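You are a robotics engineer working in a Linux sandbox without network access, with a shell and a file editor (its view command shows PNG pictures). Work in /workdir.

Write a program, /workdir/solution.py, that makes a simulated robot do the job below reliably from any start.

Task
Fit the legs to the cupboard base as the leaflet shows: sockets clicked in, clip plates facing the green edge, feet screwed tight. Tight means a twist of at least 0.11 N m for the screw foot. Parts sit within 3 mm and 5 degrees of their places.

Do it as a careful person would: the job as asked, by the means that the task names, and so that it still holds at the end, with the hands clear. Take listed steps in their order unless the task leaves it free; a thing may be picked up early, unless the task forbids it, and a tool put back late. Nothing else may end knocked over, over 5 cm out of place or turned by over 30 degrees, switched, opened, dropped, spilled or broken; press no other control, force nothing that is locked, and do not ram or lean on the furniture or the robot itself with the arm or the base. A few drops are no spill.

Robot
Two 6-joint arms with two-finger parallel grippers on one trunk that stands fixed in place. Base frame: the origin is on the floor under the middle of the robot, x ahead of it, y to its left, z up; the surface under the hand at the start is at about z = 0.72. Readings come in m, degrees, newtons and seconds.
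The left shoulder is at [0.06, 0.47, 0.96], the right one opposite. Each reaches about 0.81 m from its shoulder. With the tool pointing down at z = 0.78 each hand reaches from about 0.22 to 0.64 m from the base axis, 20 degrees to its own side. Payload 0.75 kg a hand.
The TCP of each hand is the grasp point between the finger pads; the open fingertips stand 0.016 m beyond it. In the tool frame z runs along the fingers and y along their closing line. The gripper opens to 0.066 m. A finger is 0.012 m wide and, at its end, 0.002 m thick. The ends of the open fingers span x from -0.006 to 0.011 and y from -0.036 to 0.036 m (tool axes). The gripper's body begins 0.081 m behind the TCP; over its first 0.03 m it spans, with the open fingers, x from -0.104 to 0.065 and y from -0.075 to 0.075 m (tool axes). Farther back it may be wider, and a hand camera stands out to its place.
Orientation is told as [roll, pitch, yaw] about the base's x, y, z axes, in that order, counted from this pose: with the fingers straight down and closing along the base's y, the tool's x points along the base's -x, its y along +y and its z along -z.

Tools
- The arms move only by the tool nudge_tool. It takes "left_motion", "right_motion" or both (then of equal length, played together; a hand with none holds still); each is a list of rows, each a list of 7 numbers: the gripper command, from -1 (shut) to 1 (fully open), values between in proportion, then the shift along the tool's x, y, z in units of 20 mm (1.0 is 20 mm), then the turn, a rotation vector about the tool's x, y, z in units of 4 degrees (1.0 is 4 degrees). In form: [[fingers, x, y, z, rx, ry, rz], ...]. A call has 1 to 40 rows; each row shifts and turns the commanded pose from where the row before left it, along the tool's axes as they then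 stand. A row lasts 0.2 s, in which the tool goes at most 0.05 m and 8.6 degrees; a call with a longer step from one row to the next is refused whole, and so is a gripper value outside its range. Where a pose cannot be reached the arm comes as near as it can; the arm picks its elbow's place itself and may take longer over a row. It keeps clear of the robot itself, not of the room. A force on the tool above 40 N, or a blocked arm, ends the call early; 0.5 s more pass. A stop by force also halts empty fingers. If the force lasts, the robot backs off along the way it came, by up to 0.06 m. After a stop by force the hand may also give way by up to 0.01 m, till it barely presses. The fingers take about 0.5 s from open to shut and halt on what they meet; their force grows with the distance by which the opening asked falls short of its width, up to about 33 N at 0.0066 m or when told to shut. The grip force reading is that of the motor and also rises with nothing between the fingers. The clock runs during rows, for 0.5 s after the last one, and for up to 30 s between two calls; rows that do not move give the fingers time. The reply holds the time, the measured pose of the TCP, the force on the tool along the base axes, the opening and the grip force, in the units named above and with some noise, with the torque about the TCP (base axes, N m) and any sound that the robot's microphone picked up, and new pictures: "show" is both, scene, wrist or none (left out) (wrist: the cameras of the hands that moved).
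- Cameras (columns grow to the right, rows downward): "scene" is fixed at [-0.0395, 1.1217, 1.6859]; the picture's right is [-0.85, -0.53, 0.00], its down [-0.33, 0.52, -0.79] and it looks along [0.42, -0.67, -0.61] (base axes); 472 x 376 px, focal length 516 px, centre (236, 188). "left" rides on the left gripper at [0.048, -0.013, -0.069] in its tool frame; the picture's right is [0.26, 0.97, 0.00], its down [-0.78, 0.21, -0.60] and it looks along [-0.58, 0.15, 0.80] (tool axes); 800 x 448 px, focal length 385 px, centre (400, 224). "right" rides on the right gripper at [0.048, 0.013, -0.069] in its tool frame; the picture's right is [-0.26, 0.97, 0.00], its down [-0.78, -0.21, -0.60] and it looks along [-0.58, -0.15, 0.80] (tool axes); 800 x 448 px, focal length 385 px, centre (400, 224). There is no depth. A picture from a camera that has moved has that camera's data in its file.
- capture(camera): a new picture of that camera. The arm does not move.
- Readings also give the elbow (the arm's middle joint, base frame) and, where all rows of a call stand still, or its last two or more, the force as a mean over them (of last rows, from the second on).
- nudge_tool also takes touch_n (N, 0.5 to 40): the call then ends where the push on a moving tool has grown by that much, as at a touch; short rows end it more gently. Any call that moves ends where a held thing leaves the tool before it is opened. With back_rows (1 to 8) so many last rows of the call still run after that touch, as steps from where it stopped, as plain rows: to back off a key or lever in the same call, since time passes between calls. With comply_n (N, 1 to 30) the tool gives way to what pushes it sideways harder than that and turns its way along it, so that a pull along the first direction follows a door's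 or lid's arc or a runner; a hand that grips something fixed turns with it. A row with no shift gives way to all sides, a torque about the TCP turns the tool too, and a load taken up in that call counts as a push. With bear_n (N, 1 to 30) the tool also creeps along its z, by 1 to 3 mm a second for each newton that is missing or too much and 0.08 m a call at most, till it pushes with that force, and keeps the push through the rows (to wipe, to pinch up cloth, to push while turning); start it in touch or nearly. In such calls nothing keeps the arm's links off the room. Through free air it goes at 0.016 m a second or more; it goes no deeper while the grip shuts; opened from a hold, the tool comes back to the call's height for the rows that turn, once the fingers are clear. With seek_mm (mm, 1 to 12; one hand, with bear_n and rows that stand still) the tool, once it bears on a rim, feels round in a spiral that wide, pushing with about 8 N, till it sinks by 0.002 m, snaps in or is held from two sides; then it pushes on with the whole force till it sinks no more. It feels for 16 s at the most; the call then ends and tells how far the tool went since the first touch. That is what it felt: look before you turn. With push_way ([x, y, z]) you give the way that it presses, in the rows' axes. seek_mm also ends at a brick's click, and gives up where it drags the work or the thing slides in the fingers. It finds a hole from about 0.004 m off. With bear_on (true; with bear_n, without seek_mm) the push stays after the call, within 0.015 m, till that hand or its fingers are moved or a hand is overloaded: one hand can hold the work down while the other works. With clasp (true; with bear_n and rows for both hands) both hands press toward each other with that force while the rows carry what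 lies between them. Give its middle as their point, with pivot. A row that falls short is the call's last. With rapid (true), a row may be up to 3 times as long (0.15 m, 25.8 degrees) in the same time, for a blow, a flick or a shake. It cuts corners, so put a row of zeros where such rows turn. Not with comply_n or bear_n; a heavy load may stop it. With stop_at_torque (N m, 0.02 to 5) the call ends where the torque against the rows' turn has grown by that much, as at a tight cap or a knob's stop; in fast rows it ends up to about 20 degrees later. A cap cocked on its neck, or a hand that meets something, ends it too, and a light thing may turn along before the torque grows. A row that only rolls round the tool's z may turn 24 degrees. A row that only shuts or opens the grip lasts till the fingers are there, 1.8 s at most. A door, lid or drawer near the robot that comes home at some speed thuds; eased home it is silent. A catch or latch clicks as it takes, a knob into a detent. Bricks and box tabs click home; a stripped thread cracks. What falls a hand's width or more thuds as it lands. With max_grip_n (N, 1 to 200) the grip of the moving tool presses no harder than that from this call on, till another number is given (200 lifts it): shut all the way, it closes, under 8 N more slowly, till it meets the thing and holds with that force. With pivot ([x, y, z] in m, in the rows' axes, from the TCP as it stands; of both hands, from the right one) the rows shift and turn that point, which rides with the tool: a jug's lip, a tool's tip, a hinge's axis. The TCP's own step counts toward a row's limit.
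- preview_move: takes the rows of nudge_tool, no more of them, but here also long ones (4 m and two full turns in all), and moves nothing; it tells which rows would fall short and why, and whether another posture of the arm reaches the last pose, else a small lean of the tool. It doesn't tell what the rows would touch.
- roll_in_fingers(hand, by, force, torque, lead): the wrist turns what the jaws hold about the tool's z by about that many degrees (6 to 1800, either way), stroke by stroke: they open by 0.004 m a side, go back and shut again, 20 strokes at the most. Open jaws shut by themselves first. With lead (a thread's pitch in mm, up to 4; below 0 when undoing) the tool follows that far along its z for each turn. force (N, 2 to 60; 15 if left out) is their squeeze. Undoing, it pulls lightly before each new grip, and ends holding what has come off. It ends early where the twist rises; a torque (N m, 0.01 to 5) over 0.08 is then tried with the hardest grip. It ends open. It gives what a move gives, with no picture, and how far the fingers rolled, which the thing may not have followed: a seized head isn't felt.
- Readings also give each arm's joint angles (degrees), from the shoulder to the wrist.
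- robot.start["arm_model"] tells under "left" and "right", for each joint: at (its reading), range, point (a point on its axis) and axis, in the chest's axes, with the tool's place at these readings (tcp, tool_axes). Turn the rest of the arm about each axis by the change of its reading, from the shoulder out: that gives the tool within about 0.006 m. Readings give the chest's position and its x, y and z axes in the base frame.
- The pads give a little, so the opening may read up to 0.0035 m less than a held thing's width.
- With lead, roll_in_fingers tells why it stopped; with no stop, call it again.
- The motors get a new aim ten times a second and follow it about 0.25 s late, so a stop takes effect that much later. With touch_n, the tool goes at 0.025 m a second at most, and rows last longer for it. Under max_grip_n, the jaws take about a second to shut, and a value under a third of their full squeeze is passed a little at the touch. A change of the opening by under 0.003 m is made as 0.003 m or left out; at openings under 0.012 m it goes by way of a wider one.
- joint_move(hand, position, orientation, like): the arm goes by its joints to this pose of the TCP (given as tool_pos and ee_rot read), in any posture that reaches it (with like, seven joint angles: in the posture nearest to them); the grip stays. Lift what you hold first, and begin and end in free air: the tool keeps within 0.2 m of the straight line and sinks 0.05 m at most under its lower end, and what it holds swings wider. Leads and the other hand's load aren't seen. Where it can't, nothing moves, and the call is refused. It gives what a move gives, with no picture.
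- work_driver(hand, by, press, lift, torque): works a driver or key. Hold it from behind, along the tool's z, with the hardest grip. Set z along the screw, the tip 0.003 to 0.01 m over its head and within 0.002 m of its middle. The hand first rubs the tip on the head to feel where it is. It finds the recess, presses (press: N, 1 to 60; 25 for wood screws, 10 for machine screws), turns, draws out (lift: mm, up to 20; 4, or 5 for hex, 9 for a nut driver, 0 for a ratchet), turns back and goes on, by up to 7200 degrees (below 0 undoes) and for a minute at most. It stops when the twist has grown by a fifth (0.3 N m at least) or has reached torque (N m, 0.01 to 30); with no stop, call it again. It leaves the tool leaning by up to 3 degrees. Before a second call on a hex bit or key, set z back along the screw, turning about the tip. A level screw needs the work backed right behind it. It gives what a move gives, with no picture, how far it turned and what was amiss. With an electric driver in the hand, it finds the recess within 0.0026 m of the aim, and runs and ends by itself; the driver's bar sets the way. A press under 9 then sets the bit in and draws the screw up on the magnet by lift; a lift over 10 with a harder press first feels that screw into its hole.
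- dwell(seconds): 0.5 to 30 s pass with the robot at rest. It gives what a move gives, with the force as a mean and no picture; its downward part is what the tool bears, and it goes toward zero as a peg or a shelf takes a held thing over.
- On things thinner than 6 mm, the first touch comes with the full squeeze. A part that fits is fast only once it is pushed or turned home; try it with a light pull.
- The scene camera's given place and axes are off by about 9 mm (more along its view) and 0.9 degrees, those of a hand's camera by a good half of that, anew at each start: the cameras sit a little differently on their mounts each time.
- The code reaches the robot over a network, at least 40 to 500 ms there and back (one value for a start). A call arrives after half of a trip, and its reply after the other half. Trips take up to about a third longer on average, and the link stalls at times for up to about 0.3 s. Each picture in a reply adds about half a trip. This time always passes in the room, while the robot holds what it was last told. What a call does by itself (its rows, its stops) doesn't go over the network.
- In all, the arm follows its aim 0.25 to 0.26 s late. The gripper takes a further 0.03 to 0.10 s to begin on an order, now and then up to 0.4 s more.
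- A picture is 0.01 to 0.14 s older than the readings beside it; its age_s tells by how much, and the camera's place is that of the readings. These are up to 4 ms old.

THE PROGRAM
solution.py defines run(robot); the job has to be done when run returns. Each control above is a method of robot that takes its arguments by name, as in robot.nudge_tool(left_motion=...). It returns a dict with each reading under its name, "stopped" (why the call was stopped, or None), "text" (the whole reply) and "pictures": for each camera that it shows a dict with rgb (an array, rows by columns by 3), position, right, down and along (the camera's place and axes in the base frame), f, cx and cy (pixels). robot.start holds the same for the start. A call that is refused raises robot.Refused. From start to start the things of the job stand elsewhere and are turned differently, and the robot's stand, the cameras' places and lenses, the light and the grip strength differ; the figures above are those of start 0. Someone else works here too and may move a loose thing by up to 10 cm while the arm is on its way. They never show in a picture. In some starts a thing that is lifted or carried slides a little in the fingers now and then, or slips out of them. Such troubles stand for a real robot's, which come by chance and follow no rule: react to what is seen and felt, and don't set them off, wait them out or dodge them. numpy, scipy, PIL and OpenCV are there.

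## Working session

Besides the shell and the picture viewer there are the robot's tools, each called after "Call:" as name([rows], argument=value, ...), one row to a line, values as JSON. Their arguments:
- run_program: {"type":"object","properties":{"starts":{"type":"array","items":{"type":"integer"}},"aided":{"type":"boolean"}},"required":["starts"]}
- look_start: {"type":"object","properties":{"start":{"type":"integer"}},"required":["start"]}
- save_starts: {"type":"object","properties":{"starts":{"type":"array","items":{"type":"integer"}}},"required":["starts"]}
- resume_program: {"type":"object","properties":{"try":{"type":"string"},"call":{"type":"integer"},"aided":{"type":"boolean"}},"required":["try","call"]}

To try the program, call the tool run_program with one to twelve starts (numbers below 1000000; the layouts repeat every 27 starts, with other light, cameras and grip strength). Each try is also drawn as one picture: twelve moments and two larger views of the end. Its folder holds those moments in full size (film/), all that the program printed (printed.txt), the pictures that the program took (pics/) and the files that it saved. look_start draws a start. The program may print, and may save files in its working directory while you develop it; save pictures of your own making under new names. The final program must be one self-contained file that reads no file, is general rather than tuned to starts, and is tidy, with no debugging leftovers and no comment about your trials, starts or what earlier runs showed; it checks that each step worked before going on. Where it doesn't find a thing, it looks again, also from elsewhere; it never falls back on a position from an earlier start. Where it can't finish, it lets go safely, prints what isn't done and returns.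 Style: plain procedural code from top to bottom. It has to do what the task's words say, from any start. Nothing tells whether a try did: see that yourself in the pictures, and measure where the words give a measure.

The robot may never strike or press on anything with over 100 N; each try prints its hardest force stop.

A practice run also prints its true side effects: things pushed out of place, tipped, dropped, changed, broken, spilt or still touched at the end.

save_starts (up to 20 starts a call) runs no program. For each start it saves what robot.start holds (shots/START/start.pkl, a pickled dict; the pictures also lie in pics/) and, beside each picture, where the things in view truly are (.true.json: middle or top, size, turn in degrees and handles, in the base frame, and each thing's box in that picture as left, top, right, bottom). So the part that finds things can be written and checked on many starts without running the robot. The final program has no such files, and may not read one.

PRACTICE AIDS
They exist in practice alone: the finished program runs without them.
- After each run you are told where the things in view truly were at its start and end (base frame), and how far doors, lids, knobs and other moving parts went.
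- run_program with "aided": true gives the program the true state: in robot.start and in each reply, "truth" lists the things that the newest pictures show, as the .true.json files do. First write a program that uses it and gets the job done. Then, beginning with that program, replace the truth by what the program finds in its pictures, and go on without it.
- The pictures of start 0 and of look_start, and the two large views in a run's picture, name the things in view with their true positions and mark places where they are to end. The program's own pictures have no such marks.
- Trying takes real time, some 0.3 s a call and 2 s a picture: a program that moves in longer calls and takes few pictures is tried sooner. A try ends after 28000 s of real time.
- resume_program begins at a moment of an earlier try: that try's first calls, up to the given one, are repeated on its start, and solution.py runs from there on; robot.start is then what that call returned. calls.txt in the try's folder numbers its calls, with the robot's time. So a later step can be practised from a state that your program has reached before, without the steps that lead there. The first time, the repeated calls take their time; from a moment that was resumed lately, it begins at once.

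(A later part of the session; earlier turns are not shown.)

```bash
cd /workdir && cat src/c_see.py src/d_move.py
```

```text
# ---------------------------------------------------------------- fitting outlines to pictures

def new_view(picture, camera):
    """A picture with its camera. In "tone" all that is light or coloured stands out from the black parts."""
    rgb = cv2.GaussianBlur(np.asarray(picture["rgb"], np.float32), (0, 0), 0.8)
    layers = {"rgb": rgb, "grey": rgb.mean(axis=2), "blue": rgb[..., 2], "tone": 2 * rgb.max(axis=2) - rgb.min(axis=2)}
    return {**{name: np.minimum(layer + 0.5, 255).astype(np.uint8) for name, layer in layers.items()},
            "camera": camera, "f": picture["f"], "centre": np.array([picture["cx"], picture["cy"]]) - 0.5,
            "hidden": np.zeros(rgb.shape[:2], np.uint8)}


def pixels(view, points):
    """Pixels of points that are given in the camera's frame."""
    return view["centre"] + view["f"] * points[..., :2] / np.maximum(points[..., 2:], 0.004)


def sample(image, at):
    at = np.asarray(at, np.float32)
    flat = at.reshape(-1, 2)
    flat = np.vstack([flat, np.zeros((-len(flat) % 256 or 256, 2), np.float32)]).reshape(-1, 256, 2)
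    values = cv2.remap(image, flat, None, cv2.INTER_LINEAR, borderMode=cv2.BORDER_REPLICATE).astype(np.float32)
    return values.reshape((-1,) + image.shape[2:])[:at.size // 2].reshape(at.shape[:-1] + image.shape[2:])


def inside(view, at, margin=4):
    rows, columns = view["grey"].shape
    return ((at[..., 0] > margin) & (at[..., 0] < columns - 1 - margin)
            & (at[..., 1] > margin) & (at[..., 1] < rows - 1 - margin))


def paint(view, T, pieces, mask=None):
    """The pixels that the convex pieces of a thing at T cover."""
    mask = np.zeros_like(view["hidden"]) if mask is None else mask
    seen = inverse(view["camera"]) @ T
    for piece in pieces:
        points = moved(seen, piece)
        if points[:, 2].max() > 0.01:
            corners = cv2.convexHull(np.round(pixels(view, points) * 4).astype(np.int32))
            cv2.fillConvexPoly(mask, corners, 255, shift=2)
    return mask


def widened(mask, by):
    return cv2.dilate(mask, cv2.getStructuringElement(cv2.MORPH_ELLIPSE, (2 * by + 1,) * 2))


def grid_pixels(view, xs, ys, z):
    """The pixels of a level grid of points, and which of these are in sight."""
    here = moved(inverse(view["camera"]), np.stack(np.broadcast_arrays(xs[:, None], ys[None, :], z), axis=-1))
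    at = pixels(view, here)
    return at, inside(view, at) & (here[..., 2] > 0.05) & (sample(view["hidden"], at) == 0)


def along_edges(view, seen, starts, ends):
    """Points along edges a few pixels apart, with the picture's direction to the right of each edge."""
    a, b = moved(seen, starts), moved(seen, ends)
    spans = np.linalg.norm(pixels(view, b) - pixels(view, a), axis=1)
    reached = np.cumsum(np.clip(spans, 0, 900))
    marks = np.arange(1.5, reached[-1], 3.0)
    edge = np.searchsorted(reached, marks)
    share = ((reached[edge] - marks) / np.clip(spans[edge], 1e-6, 900))[:, None]
    points = ends[edge] + share * (starts[edge] - ends[edge])
    here = moved(seen, points)
    run = pixels(view, here + 0.01 * (b - a)[edge]) - pixels(view, here)
    run /= np.linalg.norm(run, axis=1, keepdims=True) + 1e-12
    ahead = here[:, 2] > 0.015
    return points[ahead], np.c_[-run[:, 1], run[:, 0]][ahead]


def silhouette(view, T, pieces):
    """Points on the outline of a thing, with the outward direction in the picture."""
    seen = inverse(view["camera"]) @ T
    starts, ends = [], []
    for piece in pieces:
        hull = cv2.convexHull(pixels(view, moved(seen, piece)).astype(np.float32), clockwise=True, returnPoints=False)[:, 0]
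        starts.append(piece[hull])
        ends.append(piece[np.roll(hull, -1)])
    points, outward = along_edges(view, seen, np.vstack(starts), np.vstack(ends))
    free = sample(paint(view, T, pieces), pixels(view, moved(seen, points)) + 2.0 * outward) < 100
    return points[free], outward[free]


def loop_edges(view, T, loop):
    """Points along a loop that runs anticlockwise round a face, with the direction away from that face."""
    return along_edges(view, inverse(view["camera"]) @ T, loop, np.roll(loop, -1, axis=0))


def find_edges(image, at, outward, sense, reach):
    """Search across each point for an edge; sense 1 is bright outside, -1 dark outside, 0 either."""
    steps = np.arange(-reach - 3, reach + 3.1, 0.5)
    values = sample(image, at[:, None] + steps[None, :, None] * outward[:, None])
    rise = values[:, 3:] - values[:, :-3]
    rise = np.where(sense[:, None] == 0, np.abs(rise), rise * sense[:, None])
    middle = steps[3:] - 0.75
    best = 2 + np.argmax((rise * np.exp(-0.5 * (middle / (reach + 1.0)) ** 2))[:, 2:-2], axis=1)
    index = np.arange(len(at))
    a, b, c = rise[index, best - 1], rise[index, best], rise[index, best + 1]
    offset = middle[best] + 0.5 * np.clip(0.5 * (a - c) / np.minimum(a - 2 * b + c, -1e-6), -1, 1)
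    return offset, np.where((b >= a) & (b >= c), b, 0)


def fit(views, A, B, outline, spread, reaches, channel="grey"):
    """Move a thing at A @ B by a small step between the two, till its outline lies on the pictures' edges.

    outline(view, T) gives points, their outward directions and the sense of each edge; spread is the step's
    covariance beforehand. Returned are the pose, the step, what the pictures alone say of it, and how many
    outline points were in sight and on an edge.
    """
    step, prior = np.zeros(6), np.linalg.inv(spread)
    known, told, on_edge, in_sight = np.zeros((6, 6)), np.zeros(6), 0, 0
    for reach in reaches:
        slopes, offsets, in_sight = [], [], 0
        frame = A @ from_step(step)
        for view in views:
            points, outward, sense = outline(view, frame @ B)
            seen = inverse(view["camera"]) @ frame
            local = moved(B, points)
            here = moved(seen, local)
            at = pixels(view, here)
            keep = inside(view, at) & (sample(view["hidden"], at) == 0)
            if not keep.any():
                continue
            in_sight += int(keep.sum())
            offset, strength = find_edges(view[channel], at[keep], outward[keep], sense[keep], reach)
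            good = (strength > 4) & (sample(view["hidden"], at[keep] + offset[:, None] * outward[keep]) == 0)
            here, normal, local = here[keep][good], outward[keep][good], local[keep][good]
            pull = np.c_[normal, -(normal * here[:, :2]).sum(axis=1) / here[:, 2]] * view["f"] / here[:, 2:]
            pull = pull @ seen[:3, :3]
            slopes.append(np.c_[pull, np.cross(local, pull)])
            offsets.append(offset[good])
        if not slopes:
            break
        J, r = np.vstack(slopes), np.concatenate(offsets)
        change = np.zeros(6)
        for scale in np.array([1.0, 0.6, 0.35, 0.2, 0.2]) * (reach + 1.0):
            weights = 1 / (1 + ((r - J @ change) / scale) ** 2) ** 2 / max(1.5, 0.6 * reach) ** 2
            known, told = J.T @ (J * weights[:, None]), J.T @ (weights * r)
            change = np.linalg.solve(known + prior, told - prior @ step)
        on_edge = int((np.abs(r - J @ change) < max(1.0, reach - 1.0)).sum())
        told = told + known @ step
        step = to_step(from_step(step) @ from_step(change))
    return {"pose": A @ from_step(step) @ B, "step": step, "known": known, "told": told,
            "on_edge": on_edge, "in_sight": in_sight, "share": on_edge / max(in_sight, 1)}


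def spread_of(shifts, turns):
    return np.diag(np.r_[np.ones(3) * shifts, np.ones(3) * turns] ** 2)


def panel_outline(view, T):
    edges = [loop_edges(view, T, PANEL_FACE)] + [loop_edges(view, T, hole) for hole in HOLE_RIMS]
    points, outward = (np.vstack(column) for column in zip(*edges))
    return points, outward, -np.ones(len(points))


# ---------------------------------------------------------------- moving the arms

FULL_OPENING = 0.066
JOINT_LOW = np.array([-165, -92, 23, -165, 9, -168]) * DEG
JOINT_HIGH = np.array([165, 68.5, 165, 165, 120, 168]) * DEG
AIM_LOW = np.array([-174, -103, 16, -174, 4, -174]) * DEG
AIM_HIGH = np.array([174, 69.6, 175, 174, 125, 174]) * DEG
STIFFNESS = np.array([80.0, 195.0, 240.0, 20.0, 70.0, 20.0])
SHOULDER_DOWN = np.array([0, 1.0, 0, 0, 0, 0])
LONGEST_REACH = 0.6035
TRAVEL_Z = 0.91
BACK_OFF = 0.06
PARKED = backward(shift(0.2, 0, 0.03) @ FINGERS_DOWN)
PAD = np.array([0.003, 0, 0.007])


def within_limits(q):
    return bool(((q > JOINT_LOW) & (q < JOINT_HIGH)).all())


def new_arm(start, hand):
    q = read_joints(start, hand)
    return {"hand": hand, "q": q, "aim": q.copy(), "grip": 1.0, "opening": FULL_OPENING,
            "play": np.zeros((6, 2)), "play_doubt": np.tile(np.diag([0.5, 0.15]) ** 2, (6, 1, 1)),
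            "mount": inverse(shift(*SHOULDERS[hand]) @ forward(q)) @ picture_pose(start["pictures"][hand]),
            "model": np.r_[np.zeros(6), SHOULDERS[hand], np.zeros(9)], "sightings": [], "part": None, "parked": False}


def tool_of(arm):
    return true_tool(arm["model"], arm["q"])


def resting_error(arm, q, way):
    """How far friction and weight leave each joint from its aim, after moving it in the given directions."""
    load = weight_on(q)
    middle = np.array([0, 0.24 * load[1] - 0.9, -0.13 * load[2], 0.2, 0.3 + 0.6 * load[4], 0])
    half = np.array([0.15, 0.14 * abs(load[1]), 0.55, 0.2, 0.35, 0.25])
    return (middle + arm["play"][:, 0] - way * (half + arm["play"][:, 1])) * DEG


def learn_play(arm, way, missed):
    """Update the middle and the half width of each joint's play from how far a gentle move has missed."""
    for joint in np.flatnonzero(np.abs(way) > 0.9):
        effect = np.array([1, -np.sign(way[joint])])
        doubt = arm["play_doubt"][joint] + np.diag([0.12, 0.04]) ** 2
        gain = doubt @ effect / (effect @ doubt @ effect + 0.18 ** 2)
        arm["play"][joint] = np.clip(arm["play"][joint] + gain * np.clip(missed[joint] / DEG, -1.2, 1.2), -1.5, 1.5)
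        arm["play_doubt"][joint] = doubt - np.outer(gain, effect @ doubt)


def note_reply(job, reply):
    job["reply"] = reply
    for hand in HANDS:
        arm = job[hand]
        arm["q"], arm["opening"] = read_joints(reply, hand), reply[hand + "_grip_width"]
        if arm["part"]:
            arm["part"]["pose"] = tool_of(arm) @ arm["held"]


def row_steps(q_from, q_to, stride):
    """Joint angles on the straight way between two postures, a row apart."""
    marks = [forward(q_from + (q_to - q_from) * share) for share in np.linspace(0, 1, 5)]
    steps = np.array([to_step(inverse(A) @ B) for A, B in zip(marks, marks[1:])])
    need = max(np.linalg.norm(steps[:, :3], axis=1).max() / stride, np.linalg.norm(steps[:, 3:], axis=1).max() / (7 * DEG))
    count = max(1, int(np.ceil(4 * need)))
    return [q_from + (q_to - q_from) * (i + 1) / count for i in range(count)]


def rows_for(aims, grips):
    poses = [forward(q) for q in aims]
    return [[float(grip), *(to_step(inverse(A) @ B) / np.repeat([0.02, 4 * DEG], 3)).tolist()]
            for A, B, grip in zip(poses, poses[1:], grips)]


def send(job, arm, rows, **options):
    arm["parked"] = False
    note_reply(job, job["robot"].nudge_tool(**{arm["hand"] + "_motion": rows}, **options))
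    return job["reply"]


def drive(job, arm, aims, **options):
    """Send the motors through a list of aims; False if they were stopped on the way."""
    aims = [arm["aim"]] + [np.clip(aim, AIM_LOW, AIM_HIGH) for aim in aims]
    rows = rows_for(aims, [arm["grip"]] * len(aims))
    for first in range(0, len(rows), 40):
        reply = send(job, arm, rows[first:first + 40], **(options if first + 40 >= len(rows) else {}))
        arm["aim"] = aims[min(first + 40, len(rows))]
        if reply["stopped"] or "out of reach" in reply["text"]:
            arm["aim"] = arm["q"].copy()
            return False
    return True


def push_offsets(arm, q, force):
    """How far past its place each joint must aim for the finger pads to push with a force."""
    here, *beside = (moved(true_tool(arm["model"], q + 1e-5 * unit), PAD) for unit in np.eye(7, 6, -1))
    return (beside - here) / 1e-5 @ force / STIFFNESS


def aims_along(arm, path, stride, error, force=None):
    """Aims that take the joints through a list of postures, each past its place by what friction will keep back."""
    aims, before, way = [arm["aim"]], arm["q"], np.zeros(6)
    for goal in path:
        for q in row_steps(before, goal, stride):
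            way = np.clip((q - before) / (0.08 * DEG), -1, 1)
            error = error + np.abs(way) * (resting_error(arm, q, np.sign(way)) - error)
            aims += row_steps(aims[-1], q - error + (0 if force is None else push_offsets(arm, q, force)), 0.045)
            before = q
    return aims[1:], way


def follow(job, arm, path, stride=0.03, learn=False, **options):
    """Take the joints through a list of postures. A gentle move in free air may be used to learn their play."""
    aims, way = aims_along(arm, path, stride, arm["q"] - arm["aim"])
    if not drive(job, arm, aims + aims[-1:] * ("show" in options), **options):
        return False
    if learn:
        learn_play(arm, way, arm["q"] - path[-1])
    return True


def in_reach(arm, tool):
    """The posture for a tool pose, drawn in toward the shoulder where that is too far out."""
    wrist = moved(tool, (0, 0, -WRIST_TO_TCP)) - arm["model"][6:9]
    over = max(0.0, 1 - np.sqrt(LONGEST_REACH ** 2 - wrist[2] ** 2) / length(wrist[:2]))
    return joints_for(arm["model"], shift(*(-over * wrist[:2])) @ tool)


def straight(arm, tool, start=None):
    """Postures that take the tool along a straight line."""
    start = tool_of(arm) if start is None else start
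    count = 1 + int(length(tool[:3, 3] - start[:3, 3]) / 0.02)
    return [in_reach(arm, between(start, tool, (i + 1) / count)) for i in range(count)]


def backed_off(arm, tool):
    """The tool drawn back along its fingers, and set steeper where the wrist would else come straight."""
    toward = heading(tool[:3, 2])
    for steeper in np.arange(0, 21, 5) * DEG:
        back = tool @ shift(z=-BACK_OFF)
        back[:3, :3] = (turn_z(toward) @ turn_y(steeper) @ turn_z(-toward) @ tool)[:3, :3]
        q = in_reach(arm, back)
        if within_limits(q) and q[4] > 15 * DEG:
            break
    return back


def grip_for(opening):
    return float(np.clip(2 * opening / FULL_OPENING - 1, -1, 1))


def set_fingers(job, arm, opening, **options):
    arm["grip"] = grip_for(opening)
    return drive(job, arm, [arm["aim"]], **options)


def miss_of(arm, tool, point=PAD):
    return moved(tool_of(arm), point) - moved(tool, point)


def settle(job, arm, tool, point=PAD, within=1.0 * MM, tries=4):
    """In free air, correct the joints till a point that rides with the tool stands at its place."""
    for left in range(tries, -1, -1):
        miss = miss_of(arm, tool, point)
        if length(miss[:2]) < within and abs(miss[2]) < within + 1.5 * MM:
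            return True
        if not left or not follow(job, arm, [in_reach(arm, tool)], stride=0.008, learn=length(miss) < 0.008):
            return False


def ease(job, arm):
    """Take the load off the joints without moving them."""
    return drive(job, arm, row_steps(arm["aim"], arm["q"] - resting_error(arm, arm["q"], np.zeros(6)), 0.012))
```

```bash
cd /workdir && cat src/e_calib.py src/f_parts.py
```

```text
# ---------------------------------------------------------------- learning where the arms truly are

MODEL_SPREAD = np.r_[np.full(6, 0.06), 0.03, 0.03, 0.002, 0.004, 0.004, 0.009, np.full(3, 0.007), np.full(3, 0.001)]


def camera_slopes(arm, q):
    """How the camera's pose changes with each figure of the arm's model."""
    back = inverse(true_camera(arm["model"], arm["mount"], q))
    changes = [back @ true_camera(arm["model"] + 1e-5 * unit, arm["mount"], q) for unit in np.eye(18)]
    return np.array([[T[0, 3], T[1, 3], T[2, 3], T[2, 1], T[0, 2], T[1, 0]] for T in changes]).T / 1e-5


def refit_model(arm, afresh=False):
    """Fit the arm's model to all camera poses that the panel has shown, and to the fingers' place in the picture."""
    for _ in range(5 if afresh else 2):
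        known = np.diag(MODEL_SPREAD ** -2)
        told = known @ (arm["guess"] - arm["model"])
        if "fingers" in arm:
            known[9:15, 9:15] += arm["fingers"]["known"]
            told[9:15] += arm["fingers"]["known"] @ (arm["fingers"]["step"] - arm["model"][9:15])
        for sighting in arm["sightings"]:
            if afresh or "slopes" not in sighting:
                sighting["slopes"] = camera_slopes(arm, sighting["q"])
            miss = to_step(inverse(true_camera(arm["model"], arm["mount"], sighting["q"])) @ sighting["camera"])
            sighting["misfit"] = miss @ sighting["known"] @ miss
            weight = sighting["known"] / (1 if afresh else 1 + sighting["misfit"] / 20)
            known += sighting["slopes"].T @ weight @ sighting["slopes"]
            told += sighting["slopes"].T @ weight @ miss
        arm["doubt"] = np.linalg.inv(known)
        arm["model"] = arm["model"] + arm["doubt"] @ told


def blurred(known, spread):
    """What is still known after an unknown step of the given spread."""
    return np.linalg.inv(np.linalg.inv(known + np.eye(6)) + spread)


def sight_panel(view, outline, spread, reaches):
    """The camera's pose as the panel's edges show it."""
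    found = fit([view], view["camera"], inverse(view["camera"]), outline, spread, reaches)
    found["camera"] = view["camera"] @ from_step(-np.linalg.solve(found["known"] + np.linalg.inv(spread) / 100, found["told"]))
    found["likely"] = inverse(found["pose"]) @ view["camera"]
    return found


def add_sighting(arm, q, found):
    arm["sightings"].append({"q": q, "camera": found["camera"], "known": blurred(found["known"], spread_of(0.3 * MM, 0.04 * DEG))})


def finger_outline(view, T):
    points, outward = silhouette(view, T, finger_blades(view["opening"]))
    tips = points[:, 2] > -0.018
    return points[tips], outward[tips], np.ones(tips.sum())


def sight_fingers(arm, views):
    """The camera's place on its mount, from the fingers' outline: they alone stay dark in all pictures."""
    usual = np.percentile([view["grey"] for view in views], 65, axis=0).astype(np.float32)
    tries = []
    for x, y, z in product((-4, 4), (-4, 4), (-16, -8, 0, 8, 16)):
        camera = arm["mount"] @ shift(x * MM, y * MM, z * MM)
        view = dict(views[0], grey=usual, camera=camera, hidden=np.zeros(usual.shape, np.uint8))
        found = fit([view], camera, inverse(camera), finger_outline, spread_of(6 * MM, 0.5 * DEG), (20, 10, 5, 2))
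        tries.append((found["share"], inverse(found["pose"]) @ camera))
    camera = max(tries, key=lambda one: one[0])[1]
    found = fit([dict(view, camera=camera)], camera, inverse(camera), finger_outline, spread_of(6 * MM, 0.5 * DEG), (3, 2, 2))
    if found["share"] > 0.4:
        arm["fingers"] = {"step": to_step(inverse(arm["mount"]) @ inverse(found["pose"]) @ camera),
                          "known": blurred(found["known"], spread_of(0.3 * MM, 0.15 * DEG))}
        arm["model"][9:12] = arm["fingers"]["step"][:3]
    return found


def renew(arm, view):
    """Give a view the camera's pose as the arm's model now has it, and mark what the fingers hide."""
    view["camera"] = true_camera(arm["model"], arm["mount"], view["q"])
    fingers = paint(view, true_tool(arm["model"], view["q"]), finger_pieces(view["opening"]))
    view["hidden"] = widened(fingers, 4 if "fingers" in arm else 20)


def calibrate(arm, views):
    """Fit the arm's model to pictures of the panel; True if they agree with it."""
    arm["guess"] = arm["model"].copy()
    sight_fingers(arm, views)
    for reaches in ((24, 16, 10, 6, 3, 2), (6, 3, 2, 2)):
        first_pass = not arm["sightings"]
        arm["sightings"] = []
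        for view in views:
            renew(arm, view)
            turns = (-4 * DEG, 0, 4 * DEG) if first_pass and len(arm["sightings"]) < 3 else (0,)
            tries = [sight_panel(dict(view, camera=view["camera"] @ from_step([0, 0, 0, a, b, 0])), panel_outline,
                                 spread_of(0.01, 0.05), reaches)
                     for a in turns for b in turns]
            found = max(tries, key=lambda one: one["on_edge"])
            if found["on_edge"] > 120:
                add_sighting(arm, view["q"], found)
                if first_pass:
                    refit_model(arm, afresh=True)
        refit_model(arm, afresh=True)
        refit_model(arm)
    for view in views:
        renew(arm, view)
    return sum(sighting["misfit"] < 30 for sighting in arm["sightings"]) >= 4


def view_from(job, arm):
    """The hand camera's picture of the last reply, with what the fingers hide marked."""
    view = new_view(job["reply"]["pictures"][arm["hand"]], true_camera(arm["model"], arm["mount"], arm["q"]))
    view.update(q=arm["q"], opening=arm["opening"], hand=arm["hand"])
    renew(arm, view)
    return view


def look_posture(arm, point, distance, turn, tilt):
    """The posture within reach that looks at a point from about the wished distance, side and tilt."""
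    toward = heading(np.asarray(point) - arm["model"][6:9])
    for less, more in sorted(product((0, 0.3, 0.6, 1), np.arange(0, 50, 5) * DEG), key=lambda pair: 0.3 * pair[0] + pair[1]):
        tool = aimed(toward + turn * (1 - less), tilt + more)
        camera = tool @ arm["mount"]
        tool[:3, 3] = point - camera[:3, 2] * distance - camera[:3, 3]
        tool[2, 3] = max(tool[2, 3], TRAVEL_Z + 0.04 * np.sin(max(tilt + more, 0)))
        q = joints_for(arm["model"], tool)
        if within_limits(q):
            return q
    return None


def look(job, arm, point, distance, turn, tilt):
    """Views of a point: one, or none where the arm cannot get there."""
    q = look_posture(arm, np.asarray(point, float), distance, turn * DEG * SIDE[arm["hand"]], tilt * DEG)
    if q is None or not travel(job, arm, q, show="wrist"):
        return []
    return [view_from(job, arm)]


def park(job, arm):
    if not arm["parked"]:
        travel(job, arm, PARKED)
        arm["parked"] = True


def spot_panel(view):
    """The rough pose of the white panel in a picture: a bright, even square with darker surroundings."""
    cell = 0.006
    xs, ys = np.arange(-0.3, 0.3, cell), np.arange(-0.45, 0.45, cell)
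    at, seen = grid_pixels(view, xs, ys, PANEL_Z)
    white = sample(view["blue"], at) * seen
    best, place = 35, None
    u, v = np.meshgrid(*[np.arange(-36, 37) * cell] * 2, indexing="ij")
    for yaw in np.arange(-40, 41, 8) * DEG:
        out = np.maximum(np.abs(u * np.cos(yaw) + v * np.sin(yaw)), np.abs(v * np.cos(yaw) - u * np.sin(yaw)))
        means = []
        for area in (out < 0.125, (out > 0.14) & (out < 0.165)):
            total, squares, share = (cv2.filter2D(layer.astype(np.float32), -1, area / area.sum(), borderType=cv2.BORDER_CONSTANT)
                                     for layer in (white, white ** 2, seen))
            mean = total / np.maximum(share, 0.5)
            means.append((mean, np.sqrt(np.abs(squares / np.maximum(share, 0.5) - mean ** 2)), share))
        score = (means[0][0] - means[0][1] - means[1][0]) * (means[1][2] > 0.45)
        i, j = np.unravel_index(score.argmax(), score.shape)
        if score[i, j] > best:
            best, place = score[i, j], shift(xs[i], ys[j]) @ turn_z(yaw)
    return place


def colour_along(views, x):
    """The middle colour of a line across the panel."""
    line = np.c_[np.full(21, x), np.linspace(-0.1, 0.1, 21), np.full(21, PANEL_Z)]
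    colours = [(1.0, 1.0, 1.0)]
    for view in views:
        at = pixels(view, moved(inverse(view["camera"]), line))
        colours += list(sample(view["rgb"], at[inside(view, at) & (sample(view["hidden"], at) == 0)]))
    return np.median(colours, axis=0)


def green_edge_in_front(views):
    red, green, blue = colour_along(views, -0.137) / colour_along(views, -0.05)
    return green > red and green > 1.15 * blue


PANEL_LOOKS = [((-0.03, 0), 0.35, 0, 5), ((0, 0), 0.3, 35, 20), ((-0.02, 0), 0.32, -30, 12), ((0.03, 0), 0.32, 10, 35),
               ((-0.03, 0), 0.25, -15, 20), ((-0.1, 0), 0.36, 0, -5), ((-0.03, 0), 0.21, 20, 30)]


def find_panel(job, arm):
    """Find the panel with this arm's camera, and learn from it how the arm truly stands; returns the pictures."""
    for across, turn in ((0, 0), (0.2, -20), (-0.2, 20), (0, 30), (0, -30)):
        arm["model"] = np.r_[np.zeros(6), SHOULDERS[arm["hand"]] - (WORK_AHEAD, 0, 0), np.zeros(9)]
        arm["sightings"] = []
        arm.pop("guess", None)
        views = look(job, arm, (-0.03, across, PANEL_Z), 0.42, turn, 8)
        place = spot_panel(views[0]) if views else None
        if place is None:
            continue
        arm["model"][6:9] = moved(inverse(place), arm["model"][6:9])
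        arm["model"][0] -= heading(place[:3, 0])
        for point, distance, side, tilt in PANEL_LOOKS:
            views += look(job, arm, (*point, PANEL_Z), distance, side, tilt)
        if calibrate(arm, views) and green_edge_in_front(views):
            return views
    return []


# ---------------------------------------------------------------- finding the parts

CELL = 0.003
RIM = 20
GRID = [np.arange(-0.33, 0.2, CELL), np.arange(-0.48, 0.48, CELL), np.arange(TABLE_Z, 0.85, CELL)]


def darkness(view):
    """1 where a pixel is as dark as the black parts, 0 where it is as light as the board."""
    if "dark" not in view:
        value = cv2.medianBlur(view["rgb"].max(axis=2), 5).astype(np.float32)
        usual = np.clip(np.median(value[view["hidden"] == 0]), 130, 185)
        view["dark"] = np.clip((0.68 - value / usual) / 0.16, 0, 1).astype(np.float32)
    return view["dark"]


def sweep(views):
    """Two volumes: the share of views in which a cell is dark, by its height over the ground under it,
    and how a cell stands out as a thin light line, by its height over the table."""
    xs, ys, zs = GRID
    sums = np.zeros((len(zs), len(xs), len(ys), 3), np.float32)
    for view in views:
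        seen = (view["hidden"] == 0).astype(np.float32)
        layers = cv2.merge([seen, darkness(view) * seen, view["blue"] * seen])
        lens = np.array([[view["f"], 0, view["centre"][0]], [0, view["f"], view["centre"][1]], [0, 0, 1]])
        for k, z in enumerate(zs):
            H = lens @ inverse(view["camera"])[:3] @ np.array([[0, CELL, xs[0]], [CELL, 0, ys[0]], [0, 0, z], [0, 0, 1]])
            depth = (H[2, 0] * np.arange(len(ys)) + H[2, 1] * np.arange(len(xs))[:, None] + H[2, 2]).astype(np.float32)
            weight = np.clip((0.62 - depth) / 0.3, 0, 1) * (depth > 0.05)
            sums[k] += cv2.warpPerspective(layers, H, depth.shape[::-1], flags=cv2.INTER_LINEAR | cv2.WARP_INVERSE_MAP) * weight[..., None]
    count = np.maximum(sums[..., 0], 1.2)
    blue = sums[..., 2] / count
    lines = np.array([cv2.morphologyEx(layer, cv2.MORPH_TOPHAT, np.ones((3, 3))) for layer in blue])
    ground = np.round((ground_under(block(xs, ys, (0,))) - TABLE_Z) / CELL).astype(int).reshape(len(xs), len(ys))
    dark = np.take_along_axis(sums[..., 1] / count, np.minimum(np.arange(32)[:, None, None] + ground, len(zs) - 1), axis=0)
    return [np.pad(volume, ((0, 0), (RIM, RIM), (RIM, RIM))) for volume in (dark, np.minimum(lines, 20) / 20)]


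def gathered(volume, points, levels):
    """The volume's mean over a set of points, for the points set down on each cell of the given levels."""
    total = np.zeros((len(levels), volume.shape[1] - 2 * RIM, volume.shape[2] - 2 * RIM), np.float32)
    for i, j, k in np.round(points / CELL).astype(int):
        total += volume[np.clip(levels + k, 0, len(volume) - 1), RIM + i:RIM + i + total.shape[1], RIM + j:RIM + j + total.shape[2]]
    return total / len(points)


def peaks(scored, levels, least, count):
    """The best poses, well apart, among pairs of a turned pose and its scores at each place."""
    best, which, turns = -np.inf, 0, []
    for T, scores in scored:
        which = np.where(scores > best, len(turns), which)
        best = np.maximum(best, scores)
        turns.append(T)
    found = []
    while len(found) < count and best.max() > least:
        k, i, j = np.unravel_index(best.argmax(), best.shape)
        found.append(shift(GRID[0][i], GRID[1][j], GRID[2][levels[k]]) @ turns[which[k, i, j]])
        best[:, max(i - 7, 0):i + 8, max(j - 7, 0):j + 8] = -1
    return found


def round_guesses(dark, kind, slant, sunk):
    """Where a black part may rest, leaning by slant: its inside is dark in all views, its surroundings are not."""
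    points = block(*[np.arange(-0.036, 0.037, 0.006)] * 2, np.arange(sunk + 0.003, 0.1, 0.005))
    out = outside_by(kind, points)
    body, shell = points[out < -0.002], points[(out > 0.004) & (out < 0.009)]
    body, shell = (some[np.linspace(0, len(some) - 1, 50).astype(int)] for some in (body, shell))
    level, scored = np.zeros(1, int), []
    for yaw in np.arange(0, 180 if kind == "tube" else 360, 15) * DEG if slant % 180 else (0,):
        T = turn_z(yaw) @ turn_y(slant * DEG) @ shift(*np.negative(MIDDLES[kind]))
        T[2, 3] -= lowest(kind, T) + sunk
        around = moved(T, shell)
        scored.append((T, 2 * gathered(dark, moved(T, body), level) - 1 - gathered(dark, around[around[:, 2] > 0.006], level)))
    return [shift(z=ground_under(moved(T, MIDDLES[kind])) - TABLE_Z) @ T for T in peaks(scored, level, 0.05, 18)]


def clip_guesses(lines, slant):
    """Where a clip may rest: the top faces of its ring and its plate show as thin light lines."""
    tops = np.vstack([arc(0.0183, 0.018), block((0.0283,), np.linspace(-0.02, 0.02, 9), (0.026,))]) - (0, 0, 0.018)
    gaps = np.array([(0, 0, 0), (0.009, 0, 0), (-0.009, 0, 0), (0, 0.009, 0), (0, -0.009, 0), (-0.019, 0, 0)])
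    levels = np.arange(5, 20)
    turns = [turn_z(toward) @ turn_y(slant * DEG) @ turn_z(yaw - toward)
             for toward in (np.arange(0, 360, 45) * DEG if slant else (0,)) for yaw in np.arange(0, 360, 20) * DEG]
    scored = ((T @ shift(z=-0.018), gathered(lines, moved(T, tops), levels) - 0.5 * gathered(lines, moved(T, gaps), levels)) for T in turns)
    return peaks(scored, levels, 0.3, 4)


def round_outline(kind, view, T):
    """A round part's silhouette; from near by, also the rim of its bore and the outer edges of a tube's rings."""
    edges = [silhouette(view, T, PIECES[kind])]
    seen, eye = inverse(view["camera"]) @ T, (inverse(T) @ view["camera"])[:3, 3]
    if kind in BORES and length(eye - MIDDLES[kind]) < 0.2:
        radius, top = BORES[kind]
        if eye[2] - top > 0.1 * length(eye[:2]):
            edges.append(loop_edges(view, T, ring(radius, top)))
        if kind == "tube":
            for z, way in ((0.0758, -1), (0.0818, 1)):
                near_side = moved(turn_z(heading(eye) - 45 * DEG), ring(0.016, z)[:11])[::way]
                edges.append(along_edges(view, seen, near_side[:-1], near_side[1:]))
    points, outward = (np.vstack(column) for column in zip(*edges))
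    placed = moved(T, points)
    shown = placed[:, 2] > ground_under(placed) + 0.002
    return points[shown], outward[shown], np.ones(shown.sum())


def clip_outline(view, T):
    """The edges of a clip's light top faces."""
    ring_top = np.vstack([arc(0.02, 0.018), arc(0.0165, 0.018)[::-1]])
    points, outward = loop_edges(view, T, ring_top)
    shown = (points[:, 0] < 0.018) | (np.abs(points[:, 1]) > 0.0085)
    if (inverse(T) @ view["camera"])[0, 3] > 0.0265:
        shown &= sample(widened(paint(view, T, [CLIP_PLATE]), 2), pixels(view, moved(inverse(view["camera"]) @ T, points))) == 0
    plate, plate_outward = loop_edges(view, T, CLIP_PLATE[[1, 5, 7, 3]])
    points, outward = np.vstack([points[shown], plate]), np.vstack([outward[shown], plate_outward])
    return points, outward, -np.ones(len(points))


def hiding(view, parts, but=None):
    """The view with the given parts left out of account."""
    mask = np.zeros_like(view["hidden"])
    for part in parts:
        if part is not but:
            paint(view, part["pose"], PIECES[part["kind"]], mask)
    return dict(view, hidden=view["hidden"] | widened(mask, 3))


def sight(job, arm, view):
    """Let what a view shows of the panel improve the arm's model."""
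    renew(arm, view)
    slopes = camera_slopes(arm, view["q"])
    spread = 4 * slopes @ arm["doubt"] @ slopes.T + spread_of(1 * MM, 0.2 * DEG)
    found = sight_panel(hiding(view, job["parts"]), panel_outline, spread, (8, 4, 2, 2))
    if found["on_edge"] > 60 and found["share"] > 0.6:
        add_sighting(arm, view["q"], found)
        refit_model(arm)
        renew(arm, view)
    return view


def views_of(views, point, most=8):
    """The nearest views that show a point."""
    near = []
    for view in views:
        here = moved(inverse(view["camera"]), point)
        at = pixels(view, here)[None]
        if here[2] > 0.03 and inside(view, at, 15)[0] and sample(view["hidden"], at)[0] == 0:
            near.append((length(here), view))
    return [view for _, view in sorted(near, key=lambda pair: pair[0])[:most]]


def fit_part(views, kind, T, spread, reaches, frame=None):
    """Fit a part's outline to the views. Its "worth" is high where the outline lies on edges and nothing gainsays it."""
    frame = shift(*moved(T, MIDDLES[kind])) if frame is None else frame
    outline = clip_outline if kind == "clip" else partial(round_outline, kind)
    found = fit(views, frame, inverse(frame) @ T, outline, spread, reaches, "blue" if kind == "clip" else "tone")
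    found["worth"] = found["share"] * min(1, found["in_sight"] / 60)
    if kind != "clip":
        light = 0
        for view in views:
            points, outward, _ = outline(view, found["pose"])
            at = pixels(view, moved(inverse(view["camera"]) @ found["pose"], points)) - 3 * outward
            light += (inside(view, at) & (sample(view["hidden"], at) == 0) & (sample(darkness(view), at) < 0.3)).sum()
        found["worth"] -= light / max(found["in_sight"], 1)
    return found


def ringed_end_up(views, T):
    """A tube's pose with z toward the end that bears the light rings."""
    marks = []
    for view in views:
        eye = (inverse(T) @ view["camera"])[:2, 3]
        line = block(*(eye / length(eye) * 0.016)[:, None], np.arange(-3, 89) * MM)
        grey = sample(view["grey"], pixels(view, moved(inverse(view["camera"]) @ T, line)))
        ends = np.array([grey[:24], grey[::-1][:24]])
        floor = np.maximum(np.minimum.accumulate(ends, axis=1), np.minimum.accumulate(ends[:, ::-1], axis=1)[:, ::-1])
        marks.append((ends - floor).max(axis=1))
    low_end, high_end = np.median(marks, axis=0)
    return (T @ shift(z=0.085) @ turn_y(np.pi) if low_end > high_end + 8 else T), np.median(marks, axis=0)


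def clashes(kind, T, parts):
    here = moved(T, MIDDLES[kind])
    return any(length((here - middle(part))[:2]) < 0.028 for part in parts)


def missing(job, kind):
    return COUNTS[kind] - sum(part["kind"] == kind for part in job["parts"])


def detect(job, views):
    """Add to the known parts those that the views show; standing ones are sought first."""
    dark, lines = sweep(views)
    for rests, slants, spread, least in ((STANDING, (0,), spread_of((6 * MM, 6 * MM, 2 * MM), (1 * DEG, 1 * DEG, 8 * DEG)), 0.72),
                                         (STANDING + FALLEN, (0, 20, 38), spread_of(6 * MM, 8 * DEG), 0.45)):
        guesses = []
        if any(missing(job, kind) for kind in DRUMS):
            guesses += [(rest[0], T) for rest in rests for T in round_guesses(dark, *rest)]
        if missing(job, "clip"):
            guesses += [("clip", T) for slant in slants for T in clip_guesses(lines, slant)]
        tried = []
        for kind, T in guesses:
            near = views_of(views, moved(T, MIDDLES[kind]))
            if len(near) >= 2 and not clashes(kind, T, job["parts"]):
                near = [hiding(view, job["parts"]) for view in near]
                found = fit_part(near, kind, T, spread, (9, 5, 3))
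                if found["worth"] > 0.3:
                    tried.append((fit_part(near, kind, found["pose"], spread, (5, 3, 3)), kind, near))
        taken = list(job["parts"])
        for found, kind, near in sorted(tried, key=lambda one: -one[0]["worth"]):
            T = ringed_end_up(near, found["pose"])[0] if kind == "tube" else found["pose"]
            if found["worth"] > least and not clashes(kind, T, taken):
                taken.append({"kind": kind, "pose": T, "leg": None, "fast": False, "failures": 0, "waiting": 0})
                job["parts"] += taken[-1:] if missing(job, kind) else []


def sight_part(job, views, part, starts, spread, frame=None):
    """Correct a part's pose from views of it, trying from several poses; False if they don't show it there."""
    others = [other for other in job["parts"] if part["kind"] != "clip" or other["leg"] is None or other["leg"] != part["leg"]]
    views, best = [hiding(view, others, part) for view in views], {"worth": 0.45}
    for T in starts:
        found = fit_part(views, part["kind"], T, spread, (16, 10, 5, 3, 2), frame)
        best = found if found["worth"] > best["worth"] + 0.02 else best
        if best["worth"] > 0.85:
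            break
    part["pose"] = best.get("pose", part["pose"])
    return "pose" in best


def sight_resting(job, views, part):
    """As sight_part, for a part that is loose on the bench or sits on a leg."""
    starts = [shift(z=z * MM) @ part["pose"] for z in (0, 4, -4)]
    if part["leg"] is None:
        tilt = 1.5 * DEG if lean(part["pose"]) < 8 * DEG else 5 * DEG
        return sight_part(job, views, part, starts, spread_of((5 * MM, 5 * MM, 2 * MM), (tilt, tilt, 8 * DEG)))
    spread = spread_of((0.6 * MM, 0.6 * MM, 3 * MM), (2.5 * DEG, 2.5 * DEG, 8 * DEG))
    return sight_part(job, views, part, starts, spread, shift(*HOLES[part["leg"]]))


def forget(job, part):
    job["parts"] = [other for other in job["parts"] if other is not part]


SURVEY_LOOKS = [((-0.14, 0.27), 0.33, -35, 0), ((0.05, 0.25), 0.3, -25, 5), ((-0.14, 0.25), 0.33, 45, 0), ((0.04, 0.24), 0.3, 40, 5),
                ((-0.17, 0.05), 0.33, 35, 0), ((-0.17, 0.05), 0.33, -25, -8), ((-0.14, -0.15), 0.36, -10, 20)]
WIDER_LOOKS = [((0.05, 0.4), 0.3, 0, 10), ((-0.1, 0.4), 0.3, -40, 0), ((-0.24, 0.36), 0.3, 20, -15), ((-0.25, 0.22), 0.3, -30, -15),
               ((-0.25, 0.1), 0.3, 10, -15), ((-0.25, -0.02), 0.3, -20, -5), ((-0.05, 0.18), 0.28, 0, 0), ((0.08, 0.05), 0.3, 10, 25)]


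def looks_with(job, arm, looks):
    """Views from a list of looks that are told for the left arm, and mirrored for the right."""
    return [sight(job, arm, view) for (x, y), distance, turn, tilt in looks
            for view in look(job, arm, (x, y * SIDE[arm["hand"]], 0.77), distance, turn, tilt)]


def search(job, near=None, views=()):
    """Look for the parts that are missing: first round a place, then over the whole bench. True if all are known."""
    views = list(views)
    rounds = [[(hand, looks) for hand in HANDS] for looks in (SURVEY_LOOKS, WIDER_LOOKS)]
    if near is not None:
        rounds.insert(0, [(hand, [((near[0], near[1] * SIDE[hand]), 0.34, turn, tilt) for turn, tilt in ((-40, 0), (0, 15), (45, 0))])
                          for hand in HANDS if near[1] * SIDE[hand] > -0.12])
    for one in rounds:
        for hand, looks in one:
            views += looks_with(job, job[hand], looks)
        for view in views:
            renew(job[view["hand"]], view)
        for part in job["parts"]:
            shown = views_of(views, middle(part))
            if part["leg"] is None and len(shown) > 2 and not sight_resting(job, shown, part):
                forget(job, part)
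        detect(job, views)
        if not any(missing(job, kind) for kind in COUNTS):
            return True
    return False
```

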